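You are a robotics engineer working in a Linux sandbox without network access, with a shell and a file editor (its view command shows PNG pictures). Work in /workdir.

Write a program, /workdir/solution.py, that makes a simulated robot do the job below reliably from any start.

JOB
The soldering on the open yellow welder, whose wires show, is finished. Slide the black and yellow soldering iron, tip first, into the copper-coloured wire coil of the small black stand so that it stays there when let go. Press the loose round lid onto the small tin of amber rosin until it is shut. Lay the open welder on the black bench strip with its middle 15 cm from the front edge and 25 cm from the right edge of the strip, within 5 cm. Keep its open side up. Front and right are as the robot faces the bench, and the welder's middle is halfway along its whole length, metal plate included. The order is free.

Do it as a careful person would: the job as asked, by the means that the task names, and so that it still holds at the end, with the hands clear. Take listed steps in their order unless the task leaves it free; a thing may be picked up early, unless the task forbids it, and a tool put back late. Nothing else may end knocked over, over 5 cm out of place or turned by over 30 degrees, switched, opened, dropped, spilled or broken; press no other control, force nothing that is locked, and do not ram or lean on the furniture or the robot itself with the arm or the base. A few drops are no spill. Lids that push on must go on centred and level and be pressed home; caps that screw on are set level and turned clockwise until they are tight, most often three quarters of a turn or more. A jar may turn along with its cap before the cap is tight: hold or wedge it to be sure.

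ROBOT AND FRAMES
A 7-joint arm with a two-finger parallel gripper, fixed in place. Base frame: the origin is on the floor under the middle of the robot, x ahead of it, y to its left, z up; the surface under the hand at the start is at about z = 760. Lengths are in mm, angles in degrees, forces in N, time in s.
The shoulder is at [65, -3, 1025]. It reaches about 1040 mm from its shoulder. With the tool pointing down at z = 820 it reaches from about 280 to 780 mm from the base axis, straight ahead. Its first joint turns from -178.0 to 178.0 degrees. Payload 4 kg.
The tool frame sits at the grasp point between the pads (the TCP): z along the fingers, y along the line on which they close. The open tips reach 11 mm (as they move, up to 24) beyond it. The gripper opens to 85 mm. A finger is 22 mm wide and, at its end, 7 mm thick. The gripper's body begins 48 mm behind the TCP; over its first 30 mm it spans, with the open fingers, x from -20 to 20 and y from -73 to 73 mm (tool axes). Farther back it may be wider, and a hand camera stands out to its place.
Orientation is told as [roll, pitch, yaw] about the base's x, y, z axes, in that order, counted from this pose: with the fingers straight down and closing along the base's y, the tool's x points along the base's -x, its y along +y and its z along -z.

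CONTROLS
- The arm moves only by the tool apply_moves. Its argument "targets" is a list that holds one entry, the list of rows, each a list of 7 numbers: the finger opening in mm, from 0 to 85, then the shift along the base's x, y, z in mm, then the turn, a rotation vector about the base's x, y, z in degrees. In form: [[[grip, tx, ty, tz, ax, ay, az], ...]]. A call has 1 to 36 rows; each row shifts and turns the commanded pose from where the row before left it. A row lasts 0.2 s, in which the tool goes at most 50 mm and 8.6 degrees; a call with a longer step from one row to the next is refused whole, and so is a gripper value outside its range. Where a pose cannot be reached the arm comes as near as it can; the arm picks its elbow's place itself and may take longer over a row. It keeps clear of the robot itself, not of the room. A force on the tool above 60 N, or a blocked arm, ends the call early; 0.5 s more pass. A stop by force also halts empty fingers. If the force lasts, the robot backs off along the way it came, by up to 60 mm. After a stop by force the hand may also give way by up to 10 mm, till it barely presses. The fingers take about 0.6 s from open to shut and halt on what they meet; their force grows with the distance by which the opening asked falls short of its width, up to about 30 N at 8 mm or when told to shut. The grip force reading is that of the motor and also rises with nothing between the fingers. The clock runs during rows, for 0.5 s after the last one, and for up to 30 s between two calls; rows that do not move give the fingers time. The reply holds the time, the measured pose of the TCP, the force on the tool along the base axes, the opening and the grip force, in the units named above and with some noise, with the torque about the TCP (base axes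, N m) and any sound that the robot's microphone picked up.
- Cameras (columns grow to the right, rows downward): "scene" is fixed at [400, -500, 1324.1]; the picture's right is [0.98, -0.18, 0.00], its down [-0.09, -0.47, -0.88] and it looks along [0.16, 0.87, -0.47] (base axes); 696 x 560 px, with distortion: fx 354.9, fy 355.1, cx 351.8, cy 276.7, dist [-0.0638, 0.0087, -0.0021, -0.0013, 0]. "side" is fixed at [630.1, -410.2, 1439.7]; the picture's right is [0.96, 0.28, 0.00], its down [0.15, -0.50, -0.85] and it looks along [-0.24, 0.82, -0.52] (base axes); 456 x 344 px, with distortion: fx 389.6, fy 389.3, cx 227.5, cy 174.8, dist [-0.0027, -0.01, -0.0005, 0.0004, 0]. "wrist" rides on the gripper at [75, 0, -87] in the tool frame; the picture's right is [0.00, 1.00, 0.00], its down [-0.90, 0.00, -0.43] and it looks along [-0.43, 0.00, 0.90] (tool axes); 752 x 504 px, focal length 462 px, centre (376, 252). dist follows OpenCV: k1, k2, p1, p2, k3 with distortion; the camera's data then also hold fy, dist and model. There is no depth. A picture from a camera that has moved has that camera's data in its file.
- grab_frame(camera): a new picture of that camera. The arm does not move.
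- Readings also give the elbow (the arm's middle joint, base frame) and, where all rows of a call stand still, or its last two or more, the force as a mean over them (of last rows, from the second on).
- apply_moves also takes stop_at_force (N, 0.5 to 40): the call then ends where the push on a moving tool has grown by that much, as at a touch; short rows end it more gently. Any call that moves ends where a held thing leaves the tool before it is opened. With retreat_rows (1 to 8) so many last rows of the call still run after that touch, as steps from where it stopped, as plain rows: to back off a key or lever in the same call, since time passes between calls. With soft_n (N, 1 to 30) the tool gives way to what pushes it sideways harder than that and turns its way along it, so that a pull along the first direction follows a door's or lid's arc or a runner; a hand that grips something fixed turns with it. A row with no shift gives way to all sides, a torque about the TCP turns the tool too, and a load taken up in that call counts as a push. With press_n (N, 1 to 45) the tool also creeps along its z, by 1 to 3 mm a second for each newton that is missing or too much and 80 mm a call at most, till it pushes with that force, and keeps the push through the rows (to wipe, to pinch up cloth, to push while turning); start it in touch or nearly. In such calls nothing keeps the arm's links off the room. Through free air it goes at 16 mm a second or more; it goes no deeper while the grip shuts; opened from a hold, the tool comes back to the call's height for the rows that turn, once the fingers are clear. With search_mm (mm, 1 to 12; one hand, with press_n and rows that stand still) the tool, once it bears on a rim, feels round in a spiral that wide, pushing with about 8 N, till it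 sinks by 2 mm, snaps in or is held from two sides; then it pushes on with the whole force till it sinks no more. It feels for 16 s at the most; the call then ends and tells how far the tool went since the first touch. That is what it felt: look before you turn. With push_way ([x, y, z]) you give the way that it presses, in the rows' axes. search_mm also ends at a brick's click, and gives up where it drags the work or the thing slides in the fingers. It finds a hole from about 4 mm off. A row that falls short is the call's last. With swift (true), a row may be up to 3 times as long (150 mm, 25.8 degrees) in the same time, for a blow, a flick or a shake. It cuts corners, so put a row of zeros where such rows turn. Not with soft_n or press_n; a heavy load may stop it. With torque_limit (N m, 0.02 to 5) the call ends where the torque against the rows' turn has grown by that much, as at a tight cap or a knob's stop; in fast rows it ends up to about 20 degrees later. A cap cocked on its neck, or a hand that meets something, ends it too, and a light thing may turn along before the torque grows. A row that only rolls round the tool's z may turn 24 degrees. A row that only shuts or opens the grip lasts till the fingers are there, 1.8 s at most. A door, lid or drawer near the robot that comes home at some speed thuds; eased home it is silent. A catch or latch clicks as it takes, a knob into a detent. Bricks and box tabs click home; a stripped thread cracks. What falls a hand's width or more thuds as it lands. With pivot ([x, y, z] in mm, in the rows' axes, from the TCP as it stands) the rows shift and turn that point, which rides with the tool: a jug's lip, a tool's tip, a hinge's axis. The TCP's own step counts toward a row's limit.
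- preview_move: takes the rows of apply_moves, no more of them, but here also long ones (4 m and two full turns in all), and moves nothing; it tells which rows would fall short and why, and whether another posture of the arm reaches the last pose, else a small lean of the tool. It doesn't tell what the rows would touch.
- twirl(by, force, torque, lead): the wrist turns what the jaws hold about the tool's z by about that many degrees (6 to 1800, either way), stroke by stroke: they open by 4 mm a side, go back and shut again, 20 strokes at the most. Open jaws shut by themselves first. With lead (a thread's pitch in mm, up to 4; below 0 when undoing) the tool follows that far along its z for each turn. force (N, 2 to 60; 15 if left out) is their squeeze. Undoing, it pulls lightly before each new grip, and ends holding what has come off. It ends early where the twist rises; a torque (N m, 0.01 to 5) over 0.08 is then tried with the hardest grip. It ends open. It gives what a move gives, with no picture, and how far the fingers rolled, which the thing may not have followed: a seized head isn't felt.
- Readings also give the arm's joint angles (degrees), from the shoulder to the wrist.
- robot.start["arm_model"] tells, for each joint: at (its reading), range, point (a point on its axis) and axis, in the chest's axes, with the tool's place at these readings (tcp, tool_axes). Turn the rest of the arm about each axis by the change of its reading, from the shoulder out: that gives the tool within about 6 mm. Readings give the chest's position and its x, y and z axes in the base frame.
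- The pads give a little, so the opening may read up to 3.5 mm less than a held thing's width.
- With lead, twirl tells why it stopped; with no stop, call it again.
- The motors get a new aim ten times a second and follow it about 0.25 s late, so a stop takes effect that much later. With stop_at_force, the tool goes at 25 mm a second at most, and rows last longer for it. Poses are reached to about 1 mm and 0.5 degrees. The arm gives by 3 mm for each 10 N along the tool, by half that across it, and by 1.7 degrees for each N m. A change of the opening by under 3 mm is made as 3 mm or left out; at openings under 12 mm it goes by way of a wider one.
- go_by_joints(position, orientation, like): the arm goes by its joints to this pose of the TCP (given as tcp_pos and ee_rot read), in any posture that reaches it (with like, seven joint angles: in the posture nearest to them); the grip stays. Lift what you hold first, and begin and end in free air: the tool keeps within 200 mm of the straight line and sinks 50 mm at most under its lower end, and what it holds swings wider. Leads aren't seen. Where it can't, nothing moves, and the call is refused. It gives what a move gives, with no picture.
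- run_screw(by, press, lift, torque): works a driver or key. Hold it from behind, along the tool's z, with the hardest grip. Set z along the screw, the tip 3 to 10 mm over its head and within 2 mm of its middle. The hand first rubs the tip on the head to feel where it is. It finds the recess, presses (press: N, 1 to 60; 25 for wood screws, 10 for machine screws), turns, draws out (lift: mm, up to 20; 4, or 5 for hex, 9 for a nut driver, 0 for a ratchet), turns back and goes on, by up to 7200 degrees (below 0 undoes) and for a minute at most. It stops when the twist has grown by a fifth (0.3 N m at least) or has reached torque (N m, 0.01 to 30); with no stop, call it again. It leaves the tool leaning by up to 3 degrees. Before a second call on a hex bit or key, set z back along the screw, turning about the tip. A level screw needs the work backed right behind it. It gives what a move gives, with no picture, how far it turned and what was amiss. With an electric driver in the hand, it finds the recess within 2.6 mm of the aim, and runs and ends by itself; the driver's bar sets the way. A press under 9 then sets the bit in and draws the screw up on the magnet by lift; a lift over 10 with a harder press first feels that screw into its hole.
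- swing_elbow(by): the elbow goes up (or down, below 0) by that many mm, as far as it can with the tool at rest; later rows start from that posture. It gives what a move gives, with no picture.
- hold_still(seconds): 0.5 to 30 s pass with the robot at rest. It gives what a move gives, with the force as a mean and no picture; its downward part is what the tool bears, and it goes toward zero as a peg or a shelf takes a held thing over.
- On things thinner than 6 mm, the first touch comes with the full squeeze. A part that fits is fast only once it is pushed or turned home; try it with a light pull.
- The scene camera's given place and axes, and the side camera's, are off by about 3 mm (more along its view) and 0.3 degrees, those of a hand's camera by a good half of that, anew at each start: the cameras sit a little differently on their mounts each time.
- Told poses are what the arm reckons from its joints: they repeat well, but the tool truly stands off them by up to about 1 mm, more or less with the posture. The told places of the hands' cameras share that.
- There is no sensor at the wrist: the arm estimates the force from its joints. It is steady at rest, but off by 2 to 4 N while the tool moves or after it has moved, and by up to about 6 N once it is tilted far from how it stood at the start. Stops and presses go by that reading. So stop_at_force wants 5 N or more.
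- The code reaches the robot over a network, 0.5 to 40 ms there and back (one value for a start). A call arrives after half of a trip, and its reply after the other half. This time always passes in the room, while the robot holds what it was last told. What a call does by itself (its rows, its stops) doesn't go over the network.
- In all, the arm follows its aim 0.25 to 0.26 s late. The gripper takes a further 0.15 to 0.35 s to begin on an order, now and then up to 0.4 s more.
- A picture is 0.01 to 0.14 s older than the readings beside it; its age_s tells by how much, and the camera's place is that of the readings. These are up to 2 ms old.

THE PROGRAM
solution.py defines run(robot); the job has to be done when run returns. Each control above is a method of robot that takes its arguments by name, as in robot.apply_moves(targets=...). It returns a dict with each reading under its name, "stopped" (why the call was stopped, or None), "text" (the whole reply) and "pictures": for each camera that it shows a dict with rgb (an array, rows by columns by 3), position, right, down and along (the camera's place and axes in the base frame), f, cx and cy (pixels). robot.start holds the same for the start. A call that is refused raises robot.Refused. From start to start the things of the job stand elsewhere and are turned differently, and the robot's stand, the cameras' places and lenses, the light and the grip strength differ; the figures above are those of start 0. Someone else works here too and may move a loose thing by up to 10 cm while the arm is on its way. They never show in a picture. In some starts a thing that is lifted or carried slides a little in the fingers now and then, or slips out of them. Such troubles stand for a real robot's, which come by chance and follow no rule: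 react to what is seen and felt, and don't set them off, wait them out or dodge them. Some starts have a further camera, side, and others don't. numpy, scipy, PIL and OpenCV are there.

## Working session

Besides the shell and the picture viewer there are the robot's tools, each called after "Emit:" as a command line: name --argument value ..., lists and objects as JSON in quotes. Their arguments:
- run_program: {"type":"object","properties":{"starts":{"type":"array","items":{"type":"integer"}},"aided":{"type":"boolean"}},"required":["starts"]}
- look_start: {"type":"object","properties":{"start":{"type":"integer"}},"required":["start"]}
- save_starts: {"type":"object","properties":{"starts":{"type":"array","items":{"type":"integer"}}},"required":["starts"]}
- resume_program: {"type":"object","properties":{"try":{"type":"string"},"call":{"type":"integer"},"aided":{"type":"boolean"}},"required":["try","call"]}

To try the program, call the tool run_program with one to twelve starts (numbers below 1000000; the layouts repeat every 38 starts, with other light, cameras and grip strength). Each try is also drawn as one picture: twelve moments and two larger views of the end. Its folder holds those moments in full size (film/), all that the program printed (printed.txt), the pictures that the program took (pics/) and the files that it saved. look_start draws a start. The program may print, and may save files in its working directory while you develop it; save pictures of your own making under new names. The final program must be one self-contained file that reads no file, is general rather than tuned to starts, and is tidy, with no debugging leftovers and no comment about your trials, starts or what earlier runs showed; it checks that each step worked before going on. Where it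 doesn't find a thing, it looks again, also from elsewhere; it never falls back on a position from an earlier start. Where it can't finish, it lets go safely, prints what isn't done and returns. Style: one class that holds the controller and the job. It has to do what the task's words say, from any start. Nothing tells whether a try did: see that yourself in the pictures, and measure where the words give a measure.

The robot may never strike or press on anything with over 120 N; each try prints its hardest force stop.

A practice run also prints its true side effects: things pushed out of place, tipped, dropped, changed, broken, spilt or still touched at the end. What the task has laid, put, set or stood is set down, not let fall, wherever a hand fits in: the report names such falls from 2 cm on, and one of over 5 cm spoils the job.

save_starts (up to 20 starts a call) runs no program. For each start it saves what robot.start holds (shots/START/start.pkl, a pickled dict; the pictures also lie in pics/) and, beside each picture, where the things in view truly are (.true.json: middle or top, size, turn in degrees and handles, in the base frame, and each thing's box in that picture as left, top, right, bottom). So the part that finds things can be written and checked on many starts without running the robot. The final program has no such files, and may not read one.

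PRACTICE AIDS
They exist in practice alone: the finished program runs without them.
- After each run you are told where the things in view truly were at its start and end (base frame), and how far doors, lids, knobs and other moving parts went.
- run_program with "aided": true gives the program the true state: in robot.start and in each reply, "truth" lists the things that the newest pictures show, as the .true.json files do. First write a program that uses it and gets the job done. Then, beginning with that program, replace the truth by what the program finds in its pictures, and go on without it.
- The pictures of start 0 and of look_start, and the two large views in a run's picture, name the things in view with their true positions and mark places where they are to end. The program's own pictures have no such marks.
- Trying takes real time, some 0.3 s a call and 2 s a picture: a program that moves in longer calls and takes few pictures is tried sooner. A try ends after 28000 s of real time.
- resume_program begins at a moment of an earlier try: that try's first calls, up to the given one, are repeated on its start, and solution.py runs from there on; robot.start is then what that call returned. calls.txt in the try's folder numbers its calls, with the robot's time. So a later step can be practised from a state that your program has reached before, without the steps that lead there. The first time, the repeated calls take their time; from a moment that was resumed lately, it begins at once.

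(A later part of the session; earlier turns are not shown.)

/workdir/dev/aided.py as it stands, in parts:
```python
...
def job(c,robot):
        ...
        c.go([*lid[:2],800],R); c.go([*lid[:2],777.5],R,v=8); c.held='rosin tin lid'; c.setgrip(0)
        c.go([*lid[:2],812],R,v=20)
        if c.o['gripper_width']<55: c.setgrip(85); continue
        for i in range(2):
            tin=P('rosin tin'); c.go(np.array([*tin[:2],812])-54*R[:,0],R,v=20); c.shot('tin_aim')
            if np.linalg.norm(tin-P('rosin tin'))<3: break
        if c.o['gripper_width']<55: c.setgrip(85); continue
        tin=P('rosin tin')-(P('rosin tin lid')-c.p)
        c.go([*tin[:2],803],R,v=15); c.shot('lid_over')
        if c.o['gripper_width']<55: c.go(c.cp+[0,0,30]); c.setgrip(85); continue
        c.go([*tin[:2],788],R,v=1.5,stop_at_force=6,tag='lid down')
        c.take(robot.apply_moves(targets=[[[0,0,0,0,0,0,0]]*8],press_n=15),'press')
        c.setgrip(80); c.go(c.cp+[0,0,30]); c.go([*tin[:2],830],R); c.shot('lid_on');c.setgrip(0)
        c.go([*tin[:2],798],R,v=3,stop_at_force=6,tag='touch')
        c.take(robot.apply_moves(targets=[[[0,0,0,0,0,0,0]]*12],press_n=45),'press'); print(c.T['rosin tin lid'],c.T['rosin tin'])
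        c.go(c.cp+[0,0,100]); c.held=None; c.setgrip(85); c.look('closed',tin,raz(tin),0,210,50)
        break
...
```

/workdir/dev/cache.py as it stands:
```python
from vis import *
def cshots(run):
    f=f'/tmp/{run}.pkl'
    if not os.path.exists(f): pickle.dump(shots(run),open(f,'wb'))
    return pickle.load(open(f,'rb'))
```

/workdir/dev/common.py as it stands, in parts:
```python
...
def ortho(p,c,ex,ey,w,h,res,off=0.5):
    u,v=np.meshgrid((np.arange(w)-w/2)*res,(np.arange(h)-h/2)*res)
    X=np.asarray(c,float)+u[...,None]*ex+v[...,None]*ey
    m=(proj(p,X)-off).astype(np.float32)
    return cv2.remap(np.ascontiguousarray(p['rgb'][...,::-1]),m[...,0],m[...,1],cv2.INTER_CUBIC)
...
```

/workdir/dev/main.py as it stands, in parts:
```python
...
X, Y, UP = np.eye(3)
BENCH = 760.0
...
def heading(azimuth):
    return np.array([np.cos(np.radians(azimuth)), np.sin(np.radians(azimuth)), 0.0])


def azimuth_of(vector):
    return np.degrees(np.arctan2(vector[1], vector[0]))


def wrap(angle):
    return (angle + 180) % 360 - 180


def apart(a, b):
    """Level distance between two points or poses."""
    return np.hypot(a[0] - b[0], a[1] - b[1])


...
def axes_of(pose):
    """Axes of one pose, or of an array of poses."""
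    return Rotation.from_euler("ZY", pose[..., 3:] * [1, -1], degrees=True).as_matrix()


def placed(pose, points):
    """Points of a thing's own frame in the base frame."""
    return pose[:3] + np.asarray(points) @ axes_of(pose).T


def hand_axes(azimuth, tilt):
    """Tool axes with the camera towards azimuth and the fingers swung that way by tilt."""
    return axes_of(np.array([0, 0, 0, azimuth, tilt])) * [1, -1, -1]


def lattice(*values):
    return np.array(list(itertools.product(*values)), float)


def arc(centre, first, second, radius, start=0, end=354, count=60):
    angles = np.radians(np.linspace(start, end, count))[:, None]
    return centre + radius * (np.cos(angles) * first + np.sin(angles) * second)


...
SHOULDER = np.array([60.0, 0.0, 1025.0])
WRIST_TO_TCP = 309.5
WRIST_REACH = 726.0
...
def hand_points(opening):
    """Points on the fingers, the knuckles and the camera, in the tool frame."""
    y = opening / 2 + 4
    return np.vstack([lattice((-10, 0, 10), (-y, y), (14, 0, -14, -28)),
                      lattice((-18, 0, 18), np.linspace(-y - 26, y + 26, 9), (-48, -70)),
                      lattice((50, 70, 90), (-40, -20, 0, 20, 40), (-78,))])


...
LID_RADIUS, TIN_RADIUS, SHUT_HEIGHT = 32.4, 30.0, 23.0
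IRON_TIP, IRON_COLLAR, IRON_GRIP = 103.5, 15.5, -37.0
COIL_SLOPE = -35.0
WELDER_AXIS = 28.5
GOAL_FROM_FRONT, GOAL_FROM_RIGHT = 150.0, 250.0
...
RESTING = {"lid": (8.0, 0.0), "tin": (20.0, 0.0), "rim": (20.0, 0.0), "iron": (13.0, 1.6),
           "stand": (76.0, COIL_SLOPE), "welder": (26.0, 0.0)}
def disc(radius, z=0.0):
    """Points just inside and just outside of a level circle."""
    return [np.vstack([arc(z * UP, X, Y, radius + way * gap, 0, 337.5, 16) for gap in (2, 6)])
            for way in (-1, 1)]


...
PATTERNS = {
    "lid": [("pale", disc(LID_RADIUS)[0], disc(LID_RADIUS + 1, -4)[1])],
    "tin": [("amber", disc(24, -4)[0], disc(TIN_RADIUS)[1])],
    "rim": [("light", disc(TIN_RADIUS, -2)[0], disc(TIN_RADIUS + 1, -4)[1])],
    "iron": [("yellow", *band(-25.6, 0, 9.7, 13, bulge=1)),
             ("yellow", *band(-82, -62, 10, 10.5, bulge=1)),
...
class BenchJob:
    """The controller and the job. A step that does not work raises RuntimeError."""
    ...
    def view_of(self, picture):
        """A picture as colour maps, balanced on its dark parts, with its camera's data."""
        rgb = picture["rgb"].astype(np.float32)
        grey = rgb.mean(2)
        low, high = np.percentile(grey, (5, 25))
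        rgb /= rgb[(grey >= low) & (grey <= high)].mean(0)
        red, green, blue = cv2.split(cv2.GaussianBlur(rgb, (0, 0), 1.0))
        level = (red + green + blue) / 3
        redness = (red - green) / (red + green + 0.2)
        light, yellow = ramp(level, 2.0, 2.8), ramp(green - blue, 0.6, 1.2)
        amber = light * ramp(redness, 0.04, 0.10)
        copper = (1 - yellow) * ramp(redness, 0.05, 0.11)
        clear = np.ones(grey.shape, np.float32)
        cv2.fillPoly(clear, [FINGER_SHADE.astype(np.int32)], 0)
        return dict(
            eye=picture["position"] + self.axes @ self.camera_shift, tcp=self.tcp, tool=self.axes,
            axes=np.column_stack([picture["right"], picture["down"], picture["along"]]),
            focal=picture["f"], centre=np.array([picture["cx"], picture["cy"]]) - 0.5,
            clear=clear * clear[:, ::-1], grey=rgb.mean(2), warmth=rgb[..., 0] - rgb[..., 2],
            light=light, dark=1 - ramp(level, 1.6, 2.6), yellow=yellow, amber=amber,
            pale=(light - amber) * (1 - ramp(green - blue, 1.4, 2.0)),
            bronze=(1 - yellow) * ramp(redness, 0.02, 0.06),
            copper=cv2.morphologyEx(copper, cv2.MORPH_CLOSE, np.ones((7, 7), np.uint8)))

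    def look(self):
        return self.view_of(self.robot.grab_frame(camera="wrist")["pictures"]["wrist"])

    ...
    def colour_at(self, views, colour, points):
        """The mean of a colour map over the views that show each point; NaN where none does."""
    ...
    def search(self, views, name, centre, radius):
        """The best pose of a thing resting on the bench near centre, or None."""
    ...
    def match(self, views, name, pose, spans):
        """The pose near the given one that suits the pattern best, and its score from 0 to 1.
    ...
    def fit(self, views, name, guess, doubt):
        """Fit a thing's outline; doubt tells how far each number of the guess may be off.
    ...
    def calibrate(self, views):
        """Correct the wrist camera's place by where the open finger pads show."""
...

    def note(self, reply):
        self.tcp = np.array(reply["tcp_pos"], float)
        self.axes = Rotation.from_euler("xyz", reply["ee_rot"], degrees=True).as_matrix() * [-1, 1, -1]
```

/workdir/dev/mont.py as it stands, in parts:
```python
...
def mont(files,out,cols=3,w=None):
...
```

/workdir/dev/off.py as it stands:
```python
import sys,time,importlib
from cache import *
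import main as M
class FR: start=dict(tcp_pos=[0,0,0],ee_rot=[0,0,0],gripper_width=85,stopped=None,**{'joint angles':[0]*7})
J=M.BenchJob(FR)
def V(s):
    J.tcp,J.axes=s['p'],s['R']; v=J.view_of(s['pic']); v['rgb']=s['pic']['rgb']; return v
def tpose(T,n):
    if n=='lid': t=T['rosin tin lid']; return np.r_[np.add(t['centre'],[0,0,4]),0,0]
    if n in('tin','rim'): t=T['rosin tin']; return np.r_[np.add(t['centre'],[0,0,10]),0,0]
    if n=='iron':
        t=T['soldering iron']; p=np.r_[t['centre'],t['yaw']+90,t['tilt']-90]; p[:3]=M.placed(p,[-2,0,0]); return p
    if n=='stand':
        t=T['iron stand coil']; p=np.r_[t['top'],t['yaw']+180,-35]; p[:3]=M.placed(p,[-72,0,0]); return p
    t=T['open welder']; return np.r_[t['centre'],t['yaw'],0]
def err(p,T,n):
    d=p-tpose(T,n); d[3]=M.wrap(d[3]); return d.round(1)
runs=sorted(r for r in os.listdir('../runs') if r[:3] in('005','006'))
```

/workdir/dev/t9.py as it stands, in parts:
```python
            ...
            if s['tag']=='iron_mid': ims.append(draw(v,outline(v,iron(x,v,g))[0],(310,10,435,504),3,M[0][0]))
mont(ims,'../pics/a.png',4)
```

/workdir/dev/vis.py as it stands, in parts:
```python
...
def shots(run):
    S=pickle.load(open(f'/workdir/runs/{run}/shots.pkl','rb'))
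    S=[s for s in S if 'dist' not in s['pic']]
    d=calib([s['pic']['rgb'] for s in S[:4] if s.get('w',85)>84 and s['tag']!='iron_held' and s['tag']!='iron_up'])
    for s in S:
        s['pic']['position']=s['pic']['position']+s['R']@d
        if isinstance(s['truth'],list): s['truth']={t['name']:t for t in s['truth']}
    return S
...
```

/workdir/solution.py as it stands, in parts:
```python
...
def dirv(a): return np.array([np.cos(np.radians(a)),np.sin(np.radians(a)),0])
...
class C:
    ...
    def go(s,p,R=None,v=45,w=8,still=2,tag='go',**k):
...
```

```bash
cd /workdir/dev; cat > t12.py <<'E'
from off import *
ims=[]
for r in ('005_start3','005_start9','006_start21'):
    S=cshots(r)
    for s in S[:4]:
        im=s['pic']['rgb'][...,::-1].copy(); ims.append(im)
    print([s['truth'].get('open welder',{}).get('centre') for s in S[:4]],[s['truth'].get('rosin tin',{}).get('centre') for s in S[:4]])
mont(ims,'../pics/a.png',4,400)
ims=[]
for r in runs:
    for s in cshots(r):
        if s['tag'] in('lid_over',): break
        if 'rosin tin' not in s['truth']: continue
        c=tpose(s['truth'],'tin')[:3]; u,v=pix(s['pic'],c)
        if 30<u<720 and 20<v<480 and (v<300 or abs(u-376)<150):
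            im=ortho(s['pic'],c,EX,-EY,110,110,0.75); d=s['pic']['position']-c
            cv2.putText(im,'%s %d %d'%(r[9:],np.degrees(np.arctan2(d[0],d[2])),np.degrees(np.arctan2(d[1],d[2]))),(0,10),0,0.35,(0,255,0)); ims.append(im)
mont(ims,'../pics/b.png',12)
E
python3 t12.py
```

```text
[[640.0, -224.0, 786.0], [640.0, -224.0, 786.0], [640.0, -224.0, 786.0], [640.0, -224.0, 786.0]] [[451.0, 484.0, 770.0], [451.0, 484.0, 770.0], [451.0, 484.0, 770.0], [451.0, 484.0, 770.0]]
[[681.0, 294.0, 786.0], [681.0, 294.0, 786.0], [681.0, 294.0, 786.0], [681.0, 294.0, 786.0]] [[271.0, 368.0, 770.0], [271.0, 368.0, 770.0], [271.0, 368.0, 770.0], [271.0, 368.0, 770.0]]
[[646.0, 259.0, 786.0], [646.0, 259.0, 786.0], [646.0, 259.0, 786.0], [646.0, 259.0, 786.0]] [[148.0, 375.0, 770.0], [148.0, 375.0, 770.0], [148.0, 375.0, 770.0], [148.0, 375.0, 770.0]]
```

View /workdir/pics/a.png

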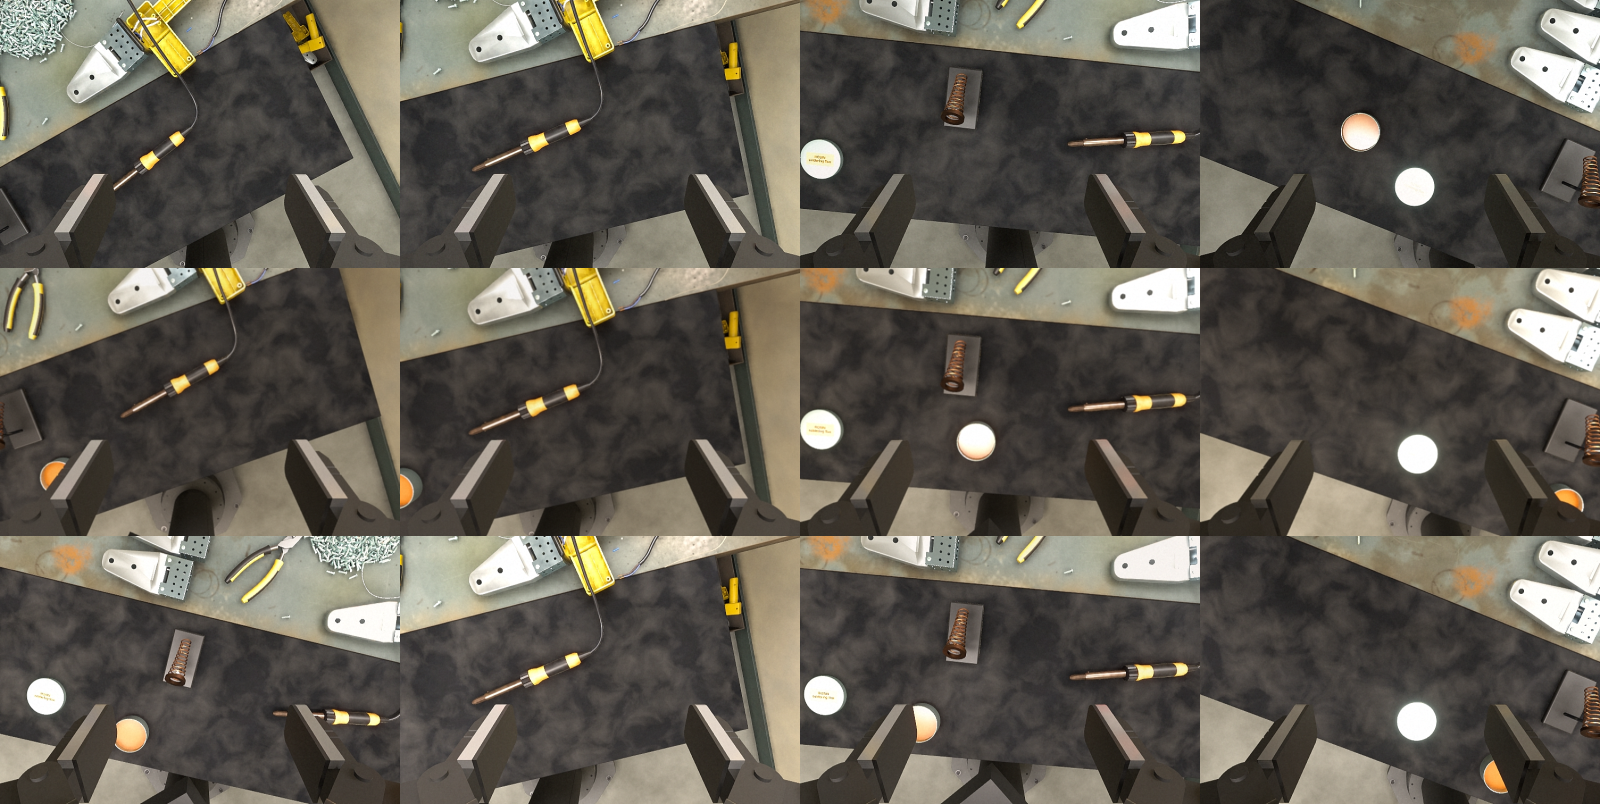

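View /workdir/pics/b.png

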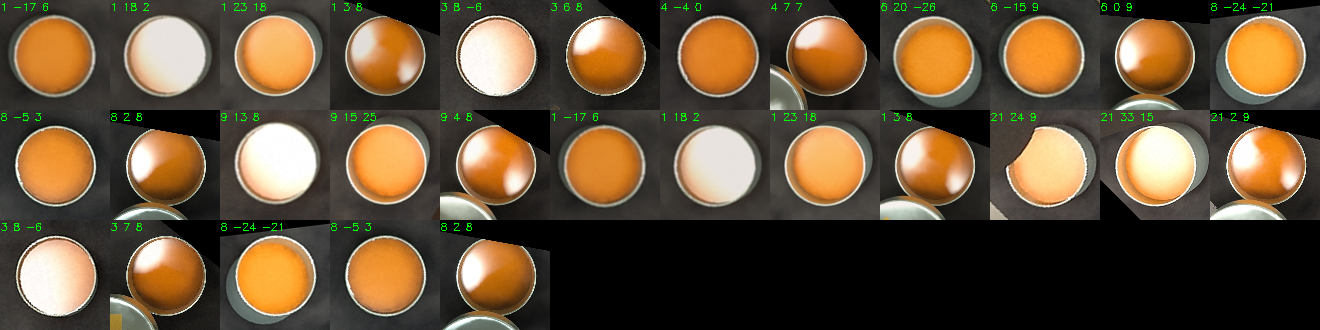

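```bash
cd /workdir/dev; python3 - <<'E'
s=open('main.py').read()
s=s.replace('''"tin": [("amber", disc(24, -4)[0], disc(TIN_RADIUS)[1])],''','''"tin": [("amber", disc(28, -3)[0], disc(TIN_RADIUS)[1])],''')
s=s[:s.index('    def note(self, reply):')]
s+='''    # ------------------------------------------------------------ motion

    @staticmethod
    def require(condition, trouble):
        if not condition:
            raise RuntimeError(trouble)

    def note(self, reply):
        """Take over the readings of a reply."""
        self.tcp = np.array(reply["tcp_pos"], float)
        self.axes = Rotation.from_euler("xyz", reply["ee_rot"], degrees=True).as_matrix() * [-1, 1, -1]
        self.aim = self.tcp, self.axes
        self.width = reply["gripper_width"]
        self.snapped |= "snap" in str(reply.get("heard"))
        return reply

    def run_rows(self, rows, **options):
        rows = [[float(value) for value in (self.opening, *row)] for row in rows]
        return self.note(self.robot.apply_moves(targets=[rows], **options))

    @staticmethod
    def change(start, end):
        """The shift and the turn from one tool pose to another."""
        return np.r_[end[0] - start[0], Rotation.from_matrix(end[1] @ start[1].T).as_rotvec(degrees=True)]

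    def move(self, tcp, axes, step=40.0, touch=None):
        """Go in a straight line. With touch (N), stop at a touch; tells whether there was one."""
        change = self.change(self.aim, (tcp, axes))
        count = 1 + int(max(np.linalg.norm(change[:3]) / step, np.linalg.norm(change[3:]) / 7.5))
        rows = [change / count] * count + [np.zeros(6)]
        options = {"stop_at_force": touch} if touch else {}
        for first in range(0, len(rows), 36):
            reply = self.run_rows(rows[first:first + 36], **options)
            self.check_hold(reply)
            if reply["stopped"]:
                self.require(touch, "the arm met something")
                return True
        if any(key.startswith("out of reach") for key in reply):
            miss = self.change(self.aim, (tcp, axes))
            self.aim = tcp, axes
            self.require(np.linalg.norm(miss) < 4, "a pose was out of reach")
        return False

    def settle(self, tcp, axes, point=(0, 0, 0)):
        """Trim the pose until this point of the tool frame is where it should be."""
        for _ in range(3):
            if np.linalg.norm(tcp - self.tcp + (axes - self.axes) @ point) < 0.5:
                break
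            self.move(tcp, axes, 15)

    def rise(self, height):
        if self.tcp[2] < BENCH + height - 5:
            self.move(np.r_[self.tcp[:2], BENCH + height], self.axes, 25)

    def press_down(self, force, rows):
        self.run_rows(np.zeros((rows, 6)), press_n=force, push_way=[0, 0, -1])

    def set_opening(self, opening):
        self.opening = opening
        self.run_rows(np.zeros((1, 6)))

    def reachable(self, *poses):
        rows = [[float(value) for value in (self.opening, *self.change(start, end))]
                for start, end in zip((self.aim, *poses), poses)]
        return not self.robot.preview_move(targets=[rows]).get("would fall short")

    @staticmethod
    def wrist_offset(tcp, axes):
        return tcp - WRIST_TO_TCP * axes[:, 2] - SHOULDER

    def look_from(self, eye, azimuth, tilt):
        """Take a picture with the empty hand from about there, with the elbow up."""
        axes = hand_axes(azimuth, tilt)
        tcp = eye - axes @ [75, 0, -87]
        wrist = self.wrist_offset(tcp, axes)
        outward, radius = azimuth_of(wrist), np.hypot(*wrist[:2])
        farthest = np.sqrt((WRIST_REACH - 25) ** 2 - wrist[2] ** 2)
        tcp = tcp + heading(outward) * (np.clip(radius, 240, farthest) - radius)
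        if self.opening < 85:
            self.set_opening(85)
        if self.tcp[2] < BENCH + 150:
            inward = -heading(azimuth_of(self.tcp - SHOULDER))
            stretched = np.linalg.norm(self.wrist_offset(self.tcp, self.axes)) > 650
            self.move(np.r_[self.tcp[:2], BENCH + 170] + 40 * stretched * inward, self.axes)
        angles = Rotation.from_matrix(axes * [-1, 1, -1]).as_euler("xyz", degrees=True)
        posture = [float(outward), 15, 0, 100, 0, 50, float(wrap(azimuth - outward))]
        try:
            reply = self.note(self.robot.go_by_joints(position=tcp.tolist(), orientation=angles.tolist(),
                                                      like=posture))
            self.require(not reply["stopped"], "the arm met something")
            self.run_rows(np.zeros((1, 6)))
        except self.robot.Refused:
            self.move(tcp, axes)
        return self.look()

    # ------------------------------------------------------------ finding things

    def on_bench(self, right, back, height=0.0):
        """The point so far to the right of the robot and behind the strip's front edge."""
        azimuth, front, _ = self.strip
        return right * heading(azimuth - 90) + (front + back) * heading(azimuth) + (BENCH + height) * UP

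    def find_strip(self, views):
        """The strip as two long parallel edges with the dark between them, or None."""
        cell = 3.0
        span = np.arange(-1000, 1000, cell)
        ground = np.stack(np.meshgrid(span, span, BENCH, indexing="ij"), -1)[:, :, 0]
        grey = np.log(np.clip(self.colour_at(views, "grey", ground), 0.9, 3))
        slopes = np.nan_to_num(np.stack(np.gradient(grey), -1))
        strong = np.linalg.norm(slopes, axis=-1) > 0.1
        points, slopes = ground[strong][:, :2], slopes[strong]
        best, best_score = None, 10.0
        for azimuth in np.arange(-135, 135, 0.25):
            normal = heading(azimuth)[:2]
            steps = np.histogram(points @ normal, 330, (0, 330 * cell), weights=slopes @ normal)[0]
            steps = np.convolve(steps, [1, 1.1, 1], "same")
            front = steps[:220].argmin()
            back = front + 50 + steps[front + 50:front + 135].argmax()
            score = np.sqrt(max(-steps[front], 0) * max(steps[back], 0))
            if score > best_score:
                best, best_score = (azimuth, cell * (front + 0.5), cell * (back + 0.5)), score
        self.last_score = best_score
        return best

    def find_right_edge(self):
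        """Look along the strip at a slant, so that it hides the dark frame below its end."""
        azimuth, front, back = self.strip
        for start in (60, 160, 280, -100):
            view = self.look_from(self.on_bench(start, (back - front) / 2, 340), azimuth - 70, 55)
            rights = np.arange(start + 120, start + 620, 2.0)
            ground = np.array([self.on_bench(rights[:, None], behind)
                               for behind in np.linspace(15, back - front - 15, 40)])
            grey = np.log(np.clip(self.colour_at([view], "grey", ground), 0.5, 3))
            steps = np.nan_to_num(grey[:, 4:] - grey[:, :-4])
            across = np.percentile(steps, 45, axis=0)
            self.last_score = across.max()
            if across.max() > 0.2:
                first = np.argmax(across > max(0.2, 0.4 * across.max()))
                return rights[first + 2 + across[first:first + 6].argmax()]
        raise RuntimeError("the right edge of the strip was not found")

    def survey(self, behind, stagger=0.0):
        """Look along the bench and note where the things of the job lie."""
        azimuth, views = self.strip[0], []
        for right in (270, 30, -210, -450):
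            eye = self.on_bench(right + stagger, behind, 440)
            views.append(self.look_from(eye, azimuth + wrap(azimuth_of(eye) - azimuth) / 3, 28))
        for name in ("lid", "tin", "iron", "stand", "welder"):
            pose = self.search(views, name, self.on_bench(-90, 180), 680)
            if pose is not None:
                self.seen[name] = pose
        return views

    def find_bench(self):
        if self.strip is not None:
            return
        start, views = azimuth_of(self.tcp - SHOULDER), []
        for turn, radius in ((0, 500), (-30, 540), (30, 540), (-70, 500), (70, 500)):
            eye = np.r_[SHOULDER[:2], BENCH + 440] + radius * heading(start + turn)
            views.append(self.look_from(eye, start + turn, 24))
            self.strip = self.find_strip(views)
            if self.strip is not None:
                break
        self.require(self.strip is not None, "the black strip was not found")
        views = self.survey(130)
        self.strip = self.find_strip(views) or self.strip
        self.calibrate(views)

    def look_at(self, point, lean=6.0, height=310.0):
        """A picture of a place; lean moves the camera from above it towards the front."""
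        azimuth = self.strip[0] + wrap(azimuth_of(point) - self.strip[0]) / 3
        eye = np.r_[point[:2], BENCH + height] - height * np.tan(np.radians(lean)) * heading(azimuth)
        return self.look_from(eye, azimuth, lean + 18)

    def locate(self, name):
        """Look closely at a thing where it was last seen, else search the bench for it."""
        for behind in (None, 260, 130, 340) if name == "welder" else (None, 50, 130, 240):
            if behind is not None:
                self.survey(behind, 0 if behind == 130 else -80)
            for lean in (6, 14, -6):
                if name not in self.seen:
                    break
                view = self.look_at(self.seen[name], lean)
                pose = self.search([view], name, self.seen[name], 170)
                if pose is not None:
                    centred = apart(pose, self.seen[name]) < 35
                    self.seen[name] = pose
                    if centred:
                        return pose, view
            self.seen.pop(name, None)
        raise RuntimeError(f"the {name} was not found")

    # ------------------------------------------------------------ handling things

    @staticmethod
    def points_of(name, pose):
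        return placed(pose, np.vstack([inside for _, inside, _ in PATTERNS[name]]))

    def clearance(self, points, *ignored):
        """The distance from these points to the nearest other thing of the job."""
        return min([cdist(points, self.points_of(name, pose)).min()
                    for name, pose in self.seen.items() if name not in ignored], default=np.inf)

    def choose(self, poses, *ignored):
        """The first of these tool poses that is clear of other things and can be come down to."""
        def crowding(pose):
            return -min(self.clearance(pose[0] + hand_points(self.opening) @ pose[1].T, *ignored), 18)

        for tcp, axes in sorted(poses, key=crowding):
            if (crowding((tcp, axes)) < -6 and np.linalg.norm(self.wrist_offset(tcp, axes)) < WRIST_REACH
                    and self.reachable((tcp + 60 * UP, axes), (tcp, axes))):
                return tcp, axes
        raise RuntimeError(f"the hand cannot get at the {ignored[0]}")

    def hover(self, tcp, axes, above):
        """Bring the empty hand over a tool pose, keeping above the things on the bench."""
        self.move(np.r_[tcp[:2], max(BENCH + 125, tcp[2] + above)], axes)
        self.move(tcp + above * UP, axes, 25)

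    def take(self, name, pose, tcp, axes, widths):
        """Come down round a thing and grip it; its width tells whether that worked."""
        self.move(tcp + 3 * UP, axes, 5, touch=9)
        self.require(self.tcp[2] < tcp[2] + 6, f"a finger came down on something at the {name}")
        self.settle(tcp, axes)
        self.set_opening(0)
        self.require(widths[0] < self.width < widths[1], f"the fingers missed the {name}")
        self.held, self.held_width, self.seen[name] = name, self.width, pose
        self.hold_as(pose)

    def hold_as(self, pose):
        """Note that the held thing now has this pose."""
        inverse = axes_of(pose).T
        self.grasp = inverse @ (self.tcp - pose[:3]), inverse @ self.axes

    def held_pose(self):
        axes = self.axes @ self.grasp[1].T
        return np.r_[self.tcp - axes @ self.grasp[0], azimuth_of(axes[:, 0]),
                     np.degrees(np.arcsin(axes[2, 0]))]

    def tool_for(self, pose):
        """The tool pose that gives the held thing this pose."""
        return placed(pose, self.grasp[0]), axes_of(pose) @ self.grasp[1]

    def carry(self, pose, lift=0.0, step=20.0, touch=None):
        tcp, axes = self.tool_for(pose)
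        return self.move(tcp + lift * UP, axes, step, touch)

    def check_hold(self, reply):
        if self.held and (self.width < self.held_width - 8 or "left the tool" in str(reply["stopped"])):
            name, self.held = self.held, None
            self.seen[name] = np.r_[self.held_pose()[:2], self.seen[name][2:]]
            raise RuntimeError(f"the {name} slipped out of the fingers")

    def release(self):
        self.held = None
        self.set_opening(min(85, self.width + 28))
        self.move(self.tcp + 55 * UP, self.axes, 15)

    def free_place(self, name, wanted):
        """The resting pose on the strip nearest to the wanted one that is clear of other things."""
        azimuth, front, back = self.strip
        height, elevation = RESTING[name]
        for shift in sorted(lattice(*[range(-240, 241, 20)] * 2), key=np.linalg.norm):
            pose = np.r_[wanted[:2] + shift, BENCH + height, wanted[3], elevation]
            points = self.points_of(name, pose)
            depths = points @ heading(azimuth)
            if (front + 25 < depths.min() and depths.max() < back - 10 and 400 < apart(pose, SHOULDER) < 690
                    and self.clearance(points, name) > 45):
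                return pose
        return np.r_[wanted[:2], BENCH + height, wanted[3], elevation]

    def lay_down(self, pose):
        """Carry the held thing over a resting pose, lower it until it touches, and let go."""
        self.carry(pose, max(self.held_pose()[2] - pose[2], 15))
        self.carry(pose, -1, step=4, touch=7)
        self.seen[self.held] = pose
        self.release()

    def let_go(self):
        """After a step that failed: set down what is held and take the hand away."""
        try:
            if self.held:
                self.lay_down(self.free_place(self.held, self.seen[self.held]))
        except (RuntimeError, self.robot.Refused):
            if self.held:
                self.move(np.r_[self.tcp[:2], BENCH + 15], self.axes, 5, touch=7)
                self.release()
        self.rise(100)

    # ------------------------------------------------------------ the tin

    def poses_over(self, centre, depth, tilts):
        """Tool poses that put the finger ends, depth beyond the TCP, round or on a point."""
        outward, poses = azimuth_of(centre - SHOULDER), []
        for tilt, turn in itertools.product(tilts, (0, -30, 30, -60, 60, -90, 90)):
            axes = hand_axes(outward + turn, tilt)
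            poses.append((centre - axes @ [-min(tilt / 2, 8), 0, depth] + tilt / 15 * UP, axes))
        return poses

    def measure_lid(self):
        """The lid's pose with its height and slope, from a wide and a near picture."""
        rough, wide = self.locate("lid")
        near = self.look_at(rough, -20, 240)
        guess, score = self.match([wide, near], "lid", np.r_[rough[:3] + 9 * UP, 0, 0], (6, 6, 15, 0, 0))
        fits = [self.fit([wide, near], "lid", np.r_[guess[:3], azimuth, 0], (5, 5, 5, 0.01, 3))
                for azimuth in (0, 45, 90, 135)]
        lid, share = max(fits, key=lambda fit: fit[1])
        self.require(score > 0.4 and share > 0.4, "the lid could not be measured")
        lid[4] = max(abs(pose[4]) for pose, _ in fits)
        self.seen["lid"] = lid
        return lid

    def take_lid(self, lid, tilts):
        bottom = np.r_[lid[:2], BENCH if lid[2] < BENCH + 12 else lid[2] - 9]
        tcp, axes = self.choose(self.poses_over(bottom, 17.5, tilts), "lid")
        self.hover(tcp, axes, 45)
        pose = np.r_[bottom + 8 * UP, azimuth_of(axes[:, 0]), 0]
        found, score = self.match([self.look()], "lid", pose, (6, 6, 0, 0, 0))
        self.require(score > 0.4 and apart(found, pose) < 5, "the lid has been moved")
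        self.take("lid", pose, tcp, axes, (61, 70))
        self.move(self.tcp + 30 * UP, self.axes, 8)

    def sight_tin(self, tin, azimuth):
        """With the lid in hand, get the tin into view just ahead of it and measure both."""
        def view_from(place, behind, height):
            pose = np.r_[place[:2] - behind * heading(azimuth)[:2], BENCH + height, azimuth, 0]
            start = self.held_pose()
            if self.clearance(np.linspace(start[:3], pose[:3], 40), "lid", "tin", "iron") < 65:
                self.carry(start, BENCH + 115 - start[2])
                self.carry(pose, max(115 - height, 0))
            if self.clearance(pose[None, :3], "lid", "tin", "iron") > 60:
                self.carry(pose)
            return self.look()

        for behind, height in ((48, 58), (30, 135), (105, 135), (-45, 135)):
            view = view_from(tin, behind, height)
            found = self.search([view], "tin", tin, 130)
            if found is None and height < 100:
                found = self.search([view], "rim", tin, 20)
            if found is None:
                continue
            if height > 100 or apart(found, tin) > 10:
                view = view_from(found, 48, 58)
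            rim, share = self.fit([view], "rim", found, (5, 5, 0.3, 0.01, 0.01))
            if share > 0.5:
                self.seen["tin"] = rim
                return rim, view
        raise RuntimeError("the tin is no longer where it was")

    def put_lid_on(self, tin):
        tilt = np.degrees(np.arcsin(self.axes[2, 0]))
        _, axes = self.choose(self.poses_over(tin[:3], 17.5, (tilt,)), "tin", "lid")
        azimuth = azimuth_of(axes[:, 0])
        rim, view = self.sight_tin(tin, azimuth)
        guess, _ = self.match([view], "lid", self.held_pose(), (4, 0, 4, 0, 0))
        lid, share = max((self.fit([view], "lid", start, (3, 1, 3, 0.01, 1))
                          for start in (self.held_pose(), guess)), key=lambda fit: fit[1])
        self.require(share > 0.5 and abs(lid[4]) < 8, "the lid has shifted in the fingers")
        self.hold_as(lid)
        shut = np.r_[rim[:2], BENCH + SHUT_HEIGHT, azimuth, 0]
        self.carry(shut, max(16, lid[2] - shut[2] - 20))
        self.settle(*self.tool_for(shut + np.r_[9 * UP, 0, 0]))
        self.snapped = False
        self.carry(shut, -4, step=1.5, touch=6)
        self.press_down(15, 6)
        self.seen["lid"] = shut
        self.release()

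    def press_lid(self, lid):
        """Press on the middle of the lid with the shut fingers."""
        self.opening = 0
        tcp, axes = self.choose(self.poses_over(lid[:3], 24, (0, 12, 24)), "lid", "tin")
        self.hover(tcp, axes, 10)
        self.settle(tcp + 8 * UP, axes)
        self.require(self.move(tcp - 9 * UP, axes, 2.5, touch=6), "the fingers missed the lid")
        self.press_down(45, 12)
        self.lid_pressed = self.snapped or self.tcp[2] - tcp[2] + lid[2] < BENCH + SHUT_HEIGHT + 0.8
        self.move(self.tcp + 70 * UP, self.axes, 15)

    @staticmethod
    def sits_on_tin(lid):
        return abs(lid[2] - BENCH - SHUT_HEIGHT - 0.5) < 3.5 and lid[4] < 5

    def shut_tin(self):
        lid = self.measure_lid()
        if not self.sits_on_tin(lid):
            self.lid_pressed = False
            if lid[2] > BENCH + 12:
                self.take_lid(lid, (0, 12, 24))
                self.lay_down(self.free_place("lid", self.seen["lid"]))
                lid = self.measure_lid()
            tin, _ = self.locate("tin")
            self.take_lid(lid, [tilt for tilt, radius in ((0, 705), (12, 765), (24, np.inf))
                                if apart(tin, SHOULDER) < radius])
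            self.put_lid_on(tin)
            lid = self.measure_lid()
            self.require(self.sits_on_tin(lid), "the lid lies askew")
        if not self.lid_pressed:
            self.press_lid(lid)
            self.require(self.sits_on_tin(self.measure_lid()) and self.lid_pressed, "the lid is not home")

    # ------------------------------------------------------------ the iron

    @staticmethod
    def iron_at(mouth, depth, slope=COIL_SLOPE + 1.5):
        """The iron's pose on the line through the coil's mouth, with its tip so deep in."""
        line = np.r_[mouth[:4], slope]
        return np.r_[placed(line, (depth - IRON_TIP) * X), line[3:]]

    def measure_mouth(self, views, rough):
        mouth, share = self.fit(views, "stand", rough, (4, 4, 0.6, 0.25, 0.01))
        self.require(share > 0.45, "the mouth of the coil could not be measured")
        self.seen["stand"] = mouth
        return mouth

    def iron_in_coil(self):
        """Look at the stand: its pose, and the pose and depth of an iron that sticks in it."""
        mouth, view = self.locate("stand")
        guess, score = max((self.match([view], "iron", self.iron_at(mouth, depth, -30), (6, 3, 0, 4, 6))
                            for depth in range(88, 10, -12)), key=lambda found: found[1])
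        if score > 0.25:
            iron, share = self.fit([view], "iron", guess, (3, 3, 3, 2, 2))
            along, *across = (mouth[:3] - iron[:3]) @ axes_of(iron)
            if share > 0.35 and np.hypot(*across) < 10 and along < IRON_TIP and iron[4] < -15:
                self.seen["iron"] = iron
                return mouth, iron, IRON_TIP - along
        return mouth, None, 0.0

    def take_iron(self, iron, views):
        """Grip the handle, if possible so slanted that the camera sees the tip; tells if it does."""
        poses = []
        for turn, slant in ((0, 54.5), (0, 25), (0, 0), (180, 0), (180, 25)):
            axes = hand_axes(iron[3] + turn, slant + (-iron[4] if turn else iron[4]))
            lowest = 24 * abs(axes[2, 2]) + 11 * abs(axes[2, 0])
            tcp = placed(iron, [IRON_GRIP - (0 if slant > 50 else 4), 0, 10])
            poses.append((np.r_[tcp[:2], max(tcp[2], BENCH + lowest)], axes))
        self.opening = 48
        tcp, axes = self.choose(poses, "iron")
        self.hover(tcp, axes, 35)
        found, share = self.fit(views + [self.look()], "iron", iron, (3, 3, 1, 2, 1))
        self.require(share > (0.62 if views else 0.35) and apart(found, iron) < 6, "the iron has been moved")
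        self.take("iron", found, tcp + np.r_[found[:2] - iron[:2], 0], axes, (16, 26))
        return axes is poses[0][1]

    def measure_held_iron(self, view):
        expected = self.held_pose()
        guess, _ = self.match([view], "iron", expected, (9, 0, 9, 0, 12))
        iron, share = max((self.fit([view], "iron", start, (3, 3, 3, 1, 3)) for start in (expected, guess)),
                          key=lambda fit: fit[1])
        self.hold_as(iron if share > 0.55 else guess)
        self.require(share > 0.55, "the iron has shifted in the fingers")

    def aim_iron(self, mouth):
        """Measure iron and coil from either side of the stand, then point the tip at the mouth."""
        start = self.held_pose()
        self.carry(start, 30, step=8)
        self.measure_held_iron(self.look())
        tip = np.r_[placed(start, IRON_TIP * X)[:2], BENCH + 112, start[3]]
        self.carry(self.iron_at(tip, 0))
        near = np.sign((tip[:3] - mouth[:3]) @ heading(mouth[3] + 90)) or 1
        views = []
        for side in (near, -near, near, -near):
            over = mouth[:3] + 20 * heading(mouth[3]) + 48 * side * heading(mouth[3] + 90) + 40 * UP
            self.carry(self.iron_at(np.r_[over, mouth[3]], 0))
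            view = self.look()
            found = self.search([view], "stand", mouth, 130)
            self.require(found is not None, "the stand is no longer where it was")
            views = (views if apart(found, mouth) < 5 else []) + [view] * int(apart(found, mouth) < 15)
            mouth = self.seen["stand"] = found
            if len(views) == 2:
                break
        self.require(len(views) == 2, "the stand keeps moving")
        mouth = self.measure_mouth(views, self.match(views, "stand", mouth, (3, 3, 0, 4, 0))[0])
        self.measure_held_iron(views[-1])
        self.carry(self.iron_at(mouth, -32))
        self.measure_held_iron(self.look())
        return mouth

    def slide_iron(self, mouth, depths):
        """Slide the iron in by stages. The light stand gives way unfelt, so the camera watches it."""
        before = mouth
        for depth in depths:
            goal = self.iron_at(mouth, depth)
            touched = self.carry(goal, step=5, touch=8)
            if depth < 40 and not touched:
                self.settle(*self.tool_for(goal), (IRON_TIP * X - self.grasp[0]) @ self.grasp[1])
            if depth < 0:
                continue
            view = self.look()
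            now, score = self.match([view], "stand", before, (12, 4, 0, 0, 0))
            if score < 0.3 or apart(now, before) > 7 or (touched and depth < depths[-1]):
                self.carry(self.iron_at(mouth, -32), step=6)
                self.carry(self.iron_at(mouth, -32), 25)
                raise RuntimeError("the iron did not go into the coil")
            before = self.seen["stand"] = now
        self.seen["iron"] = self.held_pose()
        self.release()

    def stow_iron(self):
        full = IRON_TIP - IRON_COLLAR - 1.5
        mouth, iron, depth = self.iron_in_coil()
        if depth > full - 12:
            return
        if iron is not None:
            self.take_iron(iron, [])
        else:
            rough, view = self.locate("iron")
            iron, _ = self.fit([view], "iron", rough, (3, 3, 1, 2, 1))
            if not self.take_iron(iron, [view]):
                self.carry(iron, 100, step=10)
                handy = np.r_[mouth[:3] + 260 * heading(self.strip[0] - 90), self.strip[0] + 95]
                self.lay_down(self.free_place("iron", handy))
                raise RuntimeError("the iron had to be laid down for a better grip")
            mouth, depth = self.aim_iron(mouth), -32
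        self.slide_iron(mouth, [stage for stage in (-8, 14, 34, 60, full) if stage > depth])
        self.require(self.iron_in_coil()[2] > full - 12, "the iron does not sit in the coil")

    # ------------------------------------------------------------ the welder

    def lay_welder(self):
        if self.right_edge is None:
            self.right_edge = self.find_right_edge()
        goal = self.on_bench(self.right_edge - GOAL_FROM_RIGHT, GOAL_FROM_FRONT, RESTING["welder"][0])
        middle = WELDER_AXIS / 2 * Y
        welder, _ = self.locate("welder")
        if apart(placed(welder, middle), goal) < 26:
            return
        places = [np.r_[goal + shift - axes_of(welder + [0, 0, 0, turn, 0]) @ middle, welder[3] + turn, 0]
                  for turn in (0, -20, 20, -45, 45)
                  for shift in (np.zeros(3), *arc(0, X, Y, 18, 0, 315, 8))]
        place = max(places, key=lambda pose: min(self.clearance(self.points_of("welder", pose), "welder"), 45))
        cage = placed(welder, [-32, WELDER_AXIS, -1])
        tcp, axes = self.choose([(cage, hand_axes(welder[3] + turn, tilt))
                                 for turn, tilt in ((0, 15), (0, 30), (0, 0), (180, 0), (180, 15))], "welder")
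        self.hover(tcp, axes, 65)
        found, score = self.match([self.look()], "welder", welder, (8, 8, 0, 4, 0))
        self.require(score > 0.45 and apart(found, welder) < 7, "the welder has been moved")
        self.take("welder", welder, tcp, axes, (56, 72))
        path = np.vstack([self.points_of("welder", pose) for pose in np.linspace(welder, place, 12)])
        self.carry(welder, 22 if self.clearance(path, "welder") > 40 else 45, step=6)
        self.lay_down(place)
        welder, _ = self.locate("welder")
        self.require(apart(placed(welder, middle), goal) < 26, "the welder is off its place")

    # ------------------------------------------------------------ the job

    def attempt(self, step, tries):
        """Run a step until it works. Returns None then, else what went wrong last."""
        for _ in range(tries):
            try:
                self.find_bench()
                step()
                return None
            except (RuntimeError, self.robot.Refused) as error:
                trouble = str(error)
                print(f"Setback: {trouble}.")
            try:
                self.let_go()
            except (RuntimeError, self.robot.Refused) as error:
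                print(f"Setback while letting go: {error}.")
        return trouble

    def run(self):
        """Do the three steps, then go over them again: each looks first and mends what is amiss."""
        steps = {"the rosin tin is not shut": self.shut_tin,
                 "the soldering iron is not in its stand": self.stow_iron,
                 "the open welder is not in its place": self.lay_welder}
        for step in steps.values():
            self.attempt(step, 5)
        troubles = {undone: self.attempt(step, 3) for undone, step in steps.items()}
        for undone, trouble in troubles.items():
            if trouble:
                print(f"Not done: {undone} ({trouble}).")
        if not any(troubles.values()):
            print("Done: the tin is shut, the iron is in its stand and the welder is in its place.")


def run(robot):
    BenchJob(robot).run()
'''
open('main.py','w').write(s)
E
cat > harness.py <<'E'


# ======== dev harness
import pickle as _pk, traceback as _tb, time as _tm, sys as _sys
np.set_printoptions(suppress=True,precision=1,linewidth=200)
_run=run
_N={'lid':'rosin tin lid','tin':'rosin tin','rim':'rosin tin','iron':'soldering iron','stand':'iron stand coil','welder':'open welder'}
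def _tpose(T,n):
    t=T[_N[n]]
    if n=='lid': return np.r_[np.add(t['centre'],[0,0,4]),0,0]
    if n in('tin','rim'): return np.r_[np.add(t['centre'],[0,0,10]),0,0]
    if n=='iron':
        p=np.r_[t['centre'],t['yaw']+90,t['tilt']-90]; p[:3]=placed(p,[-2,0,0]); return p
    if n=='stand':
        p=np.r_[t['top'],t['yaw']+180,-35]; p[:3]=placed(p,[-72,0,0]); return p
    return np.r_[t['centre'],t['yaw'],0]
def run(robot):
    log=open('log.txt','w'); T={}; shots=[]; st={'n':0,'t':0}
    def P(*a): print(*a,file=log)
    def who():
        return '/'.join([f.name for f in _tb.extract_stack() if f.name not in('w','run','attempt','run_rows','who','call','<module>','<genexpr>','<dictcomp>','look')][-3:])
    class R:
        start=robot.start; Refused=robot.Refused
        def __getattr__(s,k):
            def call(**kw):
                st['n']+=1
                try: o=getattr(robot,k)(**kw)
                except robot.Refused as e: P('!! refused',k,kw if k!='apply_moves' else '',e); raise
                for t in o.get('truth') or []:
                    n=t['name']
                    if n in T and 'centre' in t and n in('rosin tin','rosin tin lid','soldering iron','iron stand','open welder') and n!=_N.get(job.held) and np.linalg.norm(np.subtract(t['centre'],T[n]['centre']))>2.5:
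                        P('!! moved',n,T[n]['centre'],T[n]['yaw'],'->',t['centre'],t['yaw'],t['tilt'])
                    T[n]=t
                if k=='grab_frame':
                    pic=dict(o['pictures'][kw['camera']]); pic['rgb']=cv2.imencode('.png',pic['rgb'])[1]
                    shots.append(dict(tag=who(),pic=pic,truth=dict(T),p=job.tcp,R=job.axes,w=job.width,shift=job.camera_shift,seen=dict(job.seen),held=job.held and job.held_pose())); P('  pic',len(shots)-1,who())
                elif k=='preview_move':
                    if o.get('would fall short'): P('  preview',str(o.get('would fall short'))[:150])
                else:
                    ex=[x[:20]+(':'+str(o[x]) if x=='heard' else '') for x in o if x=='heard' or x.startswith('out of')]
                    P(st['n'],o['t'],k[:5],who(),np.array(o['tcp_pos']),'F',np.array(o['contact_force']),'w',o['gripper_width'],'q',np.round(o['joint angles']).astype(int),*(['!!',str(o['stopped'])[:60],ex] if o['stopped'] or ex else []))
                    st['t']=o['t']
                return o
            return call
    job=BenchJob(R())
    def E(n,p):
        if p is None or _N.get(n) not in T: return ''
        d=p-_tpose(T,n); d[3]=wrap(d[3]); return 'err %s'%(d if n in('iron','stand','welder') else d[:3])
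    def wrapm(name,fmt):
        f=getattr(job,name)
        def w(*a,**k):
            r=f(*a,**k); P('     ',name,fmt(a,r)); return r
        setattr(job,name,w)
    for m in('match','fit'): wrapm(m,lambda a,r:'%s %s %.2f %s'%(a[1],r[0],r[1],E(a[1],r[0])))
    for m in('find_strip','find_right_edge'): wrapm(m,lambda a,r:'%s %s %s'%(np.array(r),getattr(job,'last_score',''),strip()))
    wrapm('calibrate',lambda a,r:job.camera_shift); wrapm('iron_in_coil',lambda a,r:r[2])
    def strip():
        S=T.get('black bench strip')
        if not S: return ''
        f=S['yaw']+90; c=np.array(S['top']); return 'true',f,round(c@heading(f)-135),round(c@heading(f-90)+670)
    req=job.require
    def require(c,t):
        if not c: P('!! FAIL',t)
        req(c,t)
    job.require=require
    if '_tweak' in globals(): _tweak(job,P)
    t0=_tm.process_time()
    try: job.run()
    finally:
        print('t',st['t'],'calls',st['n'],'pics',len(shots),'cpu %.0f'%(_tm.process_time()-t0)); log.close(); _pk.dump(shots,open('shots.pkl','wb'))
E
cat > t11.py <<'E'
from off import *
for r in runs:
    S=cshots(r); vs=[V(s) for s in S[:4]]; T=S[3]['truth']; print(r,end=' '); t=time.time()
    for n in('tin',):
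        p=J.search(vs,n,[300,300],600); print('|',n,'%.2f'%J.last_score,None if p is None else err(p,T,n)[[0,1,3]],end='')
    B=T['black bench strip']; f=B['yaw']+90; c=np.array(B['top'])
    print(np.array(J.find_strip(vs[:1])),int(J.last_score),np.array(J.find_strip(vs[1:])),int(J.last_score),f,round(c@dirv(f)-135),' %.1fs'%(time.time()-t))
E
python3 t11.py; cat main.py harness.py > ../solution.py; df -h /workdir | tail -1
```

```text
005_start1 | tin 0.63 [-2.4 -0.6  4.1][ 45.  409.5 697.5] 98 [ 45.  409.5 700.5] 254 45.0 420  0.5s
005_start3 | tin 0.51 [-1.4  1.4 -5.2][  0.  310.5 601.5] 99 [  0.  310.5 601.5] 253 0.0 320  0.5s
005_start4 | tin 0.96 [ 3.2  1.1 -0.4][  0.  361.5 652.5] 133 [  0.  361.5 652.5] 243 0.0 370  0.4s
005_start6 | tin 0.97 [-0.6  0.8 -5.5][ 45.25 310.5  598.5 ] 120 [ 45.  310.5 598.5] 247 45.0 320  0.4s
005_start8 | tin 0.99 [-0.5  0.1 -0.5][ 44.25 403.5  577.5 ] 57 [ 44.75 409.5  700.5 ] 245 45.0 420  0.4s
005_start9 | tin 0.34 None[ 44.75 364.5  652.5 ] 117 [ 45.  361.5 652.5] 240 45.0 371  0.4s
006_start1 | tin 0.63 [-2.4 -0.5  3.9][ 45.  409.5 697.5] 98 [ 45.  409.5 700.5] 257 45.0 420  0.4s
006_start21 | tin 0.63 [-1.  -2.1  2.7][ 45.  310.5 601.5] 149 [ 45.  310.5 601.5] 249 45.0 320  0.4s
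006_start3 | tin 0.50 [-1.5  1.   1.2][  0.  310.5 601.5] 99 [  0.  310.5 601.5] 252 0.0 320  0.4s
006_start8 | tin 0.99 [-0.6  0.3  0.5][ 43.75 400.5  577.5 ] 58 [ 44.75 409.5  700.5 ] 245 45.0 420  0.4s
/dev/vda        252G  2.4G   79G   3% /
```

```bash
cd /workdir/dev; python3 - <<'E'
s=open('main.py').read()
s=s.replace("        middle = WELDER_AXIS / 2 * Y\n","")
s=s.replace("apart(placed(welder, middle), goal) < 26","apart(welder, goal) < 24")
s=s.replace("""[np.r_[goal + shift - axes_of(welder + [0, 0, 0, turn, 0]) @ middle, welder[3] + turn, 0]
                  for turn in (0, -20, 20, -45, 45)""","""[np.r_[goal + shift, welder[3] + turn, 0] for turn in (0, -20, 20, -45, 45)""")
open('main.py','w').write(s)
E
cat main.py harness.py > ../solution.py
```

```text
(no output)
```

Emit:
run_program --starts '[1]' --aided true

```text
start 1: the program ran to its end; ended at 227 s after 163 calls; force stops 0; side effects: none; picture: runs/007_start1/film.png
truly, at the start (base frame, mm): soldering iron middle [497.0, 325.0, 773.0], turned 54.0 degrees; iron stand coil top [354.0, 565.0, 795.0], turned -136.0 degrees; rosin tin middle [235.0, 470.0, 770.0], turned 150.0 degrees; open welder middle [681.0, 365.0, 786.0], turned -34.0 degrees; black bench strip top [223.0, 562.0, 760.0], turned -45.0 degrees; rosin tin lid middle [92.0, 615.0, 764.0], turned -45.0 degrees; iron stand middle [332.0, 545.0, 804.0], turned -45.0 degrees
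truly, at the end (base frame, mm): soldering iron middle [300.0, 514.0, 840.0], turned -45.0 degrees; iron stand coil top [354.0, 566.0, 795.0], turned -136.0 degrees; rosin tin middle [235.0, 478.0, 770.0], turned 146.0 degrees; open welder middle [544.0, 255.0, 786.0], turned -33.0 degrees; black bench strip top [223.0, 562.0, 760.0], turned -45.0 degrees; stripped cord end middle [726.0, 277.0, 763.0], turned 162.0 degrees; cord tail middle [781.0, 268.0, 766.0]; strain relief middle [835.0, 263.0, 768.0], turned -6.0 degrees; rosin tin lid middle [235.0, 478.0, 779.0], turned -53.0 degrees; iron stand middle [332.0, 545.0, 804.0], turned -45.0 degrees; long-nose pliers middle [552.0, 600.0, 766.0], turned 10.0 degrees; long bolt middle [869.0, 294.0, 763.0], turned 64.0 degrees; iron cord middle [612.0, 627.0, 1055.0]; long bolt middle [822.0, 438.0, 763.0], turned -153.0 degrees; long bolt middle [889.0, 255.0, 763.0], turned -85.0 degrees; long bolt middle [837.0, 420.0, 763.0], turned -105.0 degrees
truly, parts that move: pliers handle turns from 0 (shut) to 28 (open) degrees: 0 at the start, 0 to 0 on the way, -0 at the end
Setback: the iron slipped out of the fingers.
Done: the tin is shut, the iron is in its stand and the welder is in its place.
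t 227.2 calls 163 pics 38 cpu 12
```

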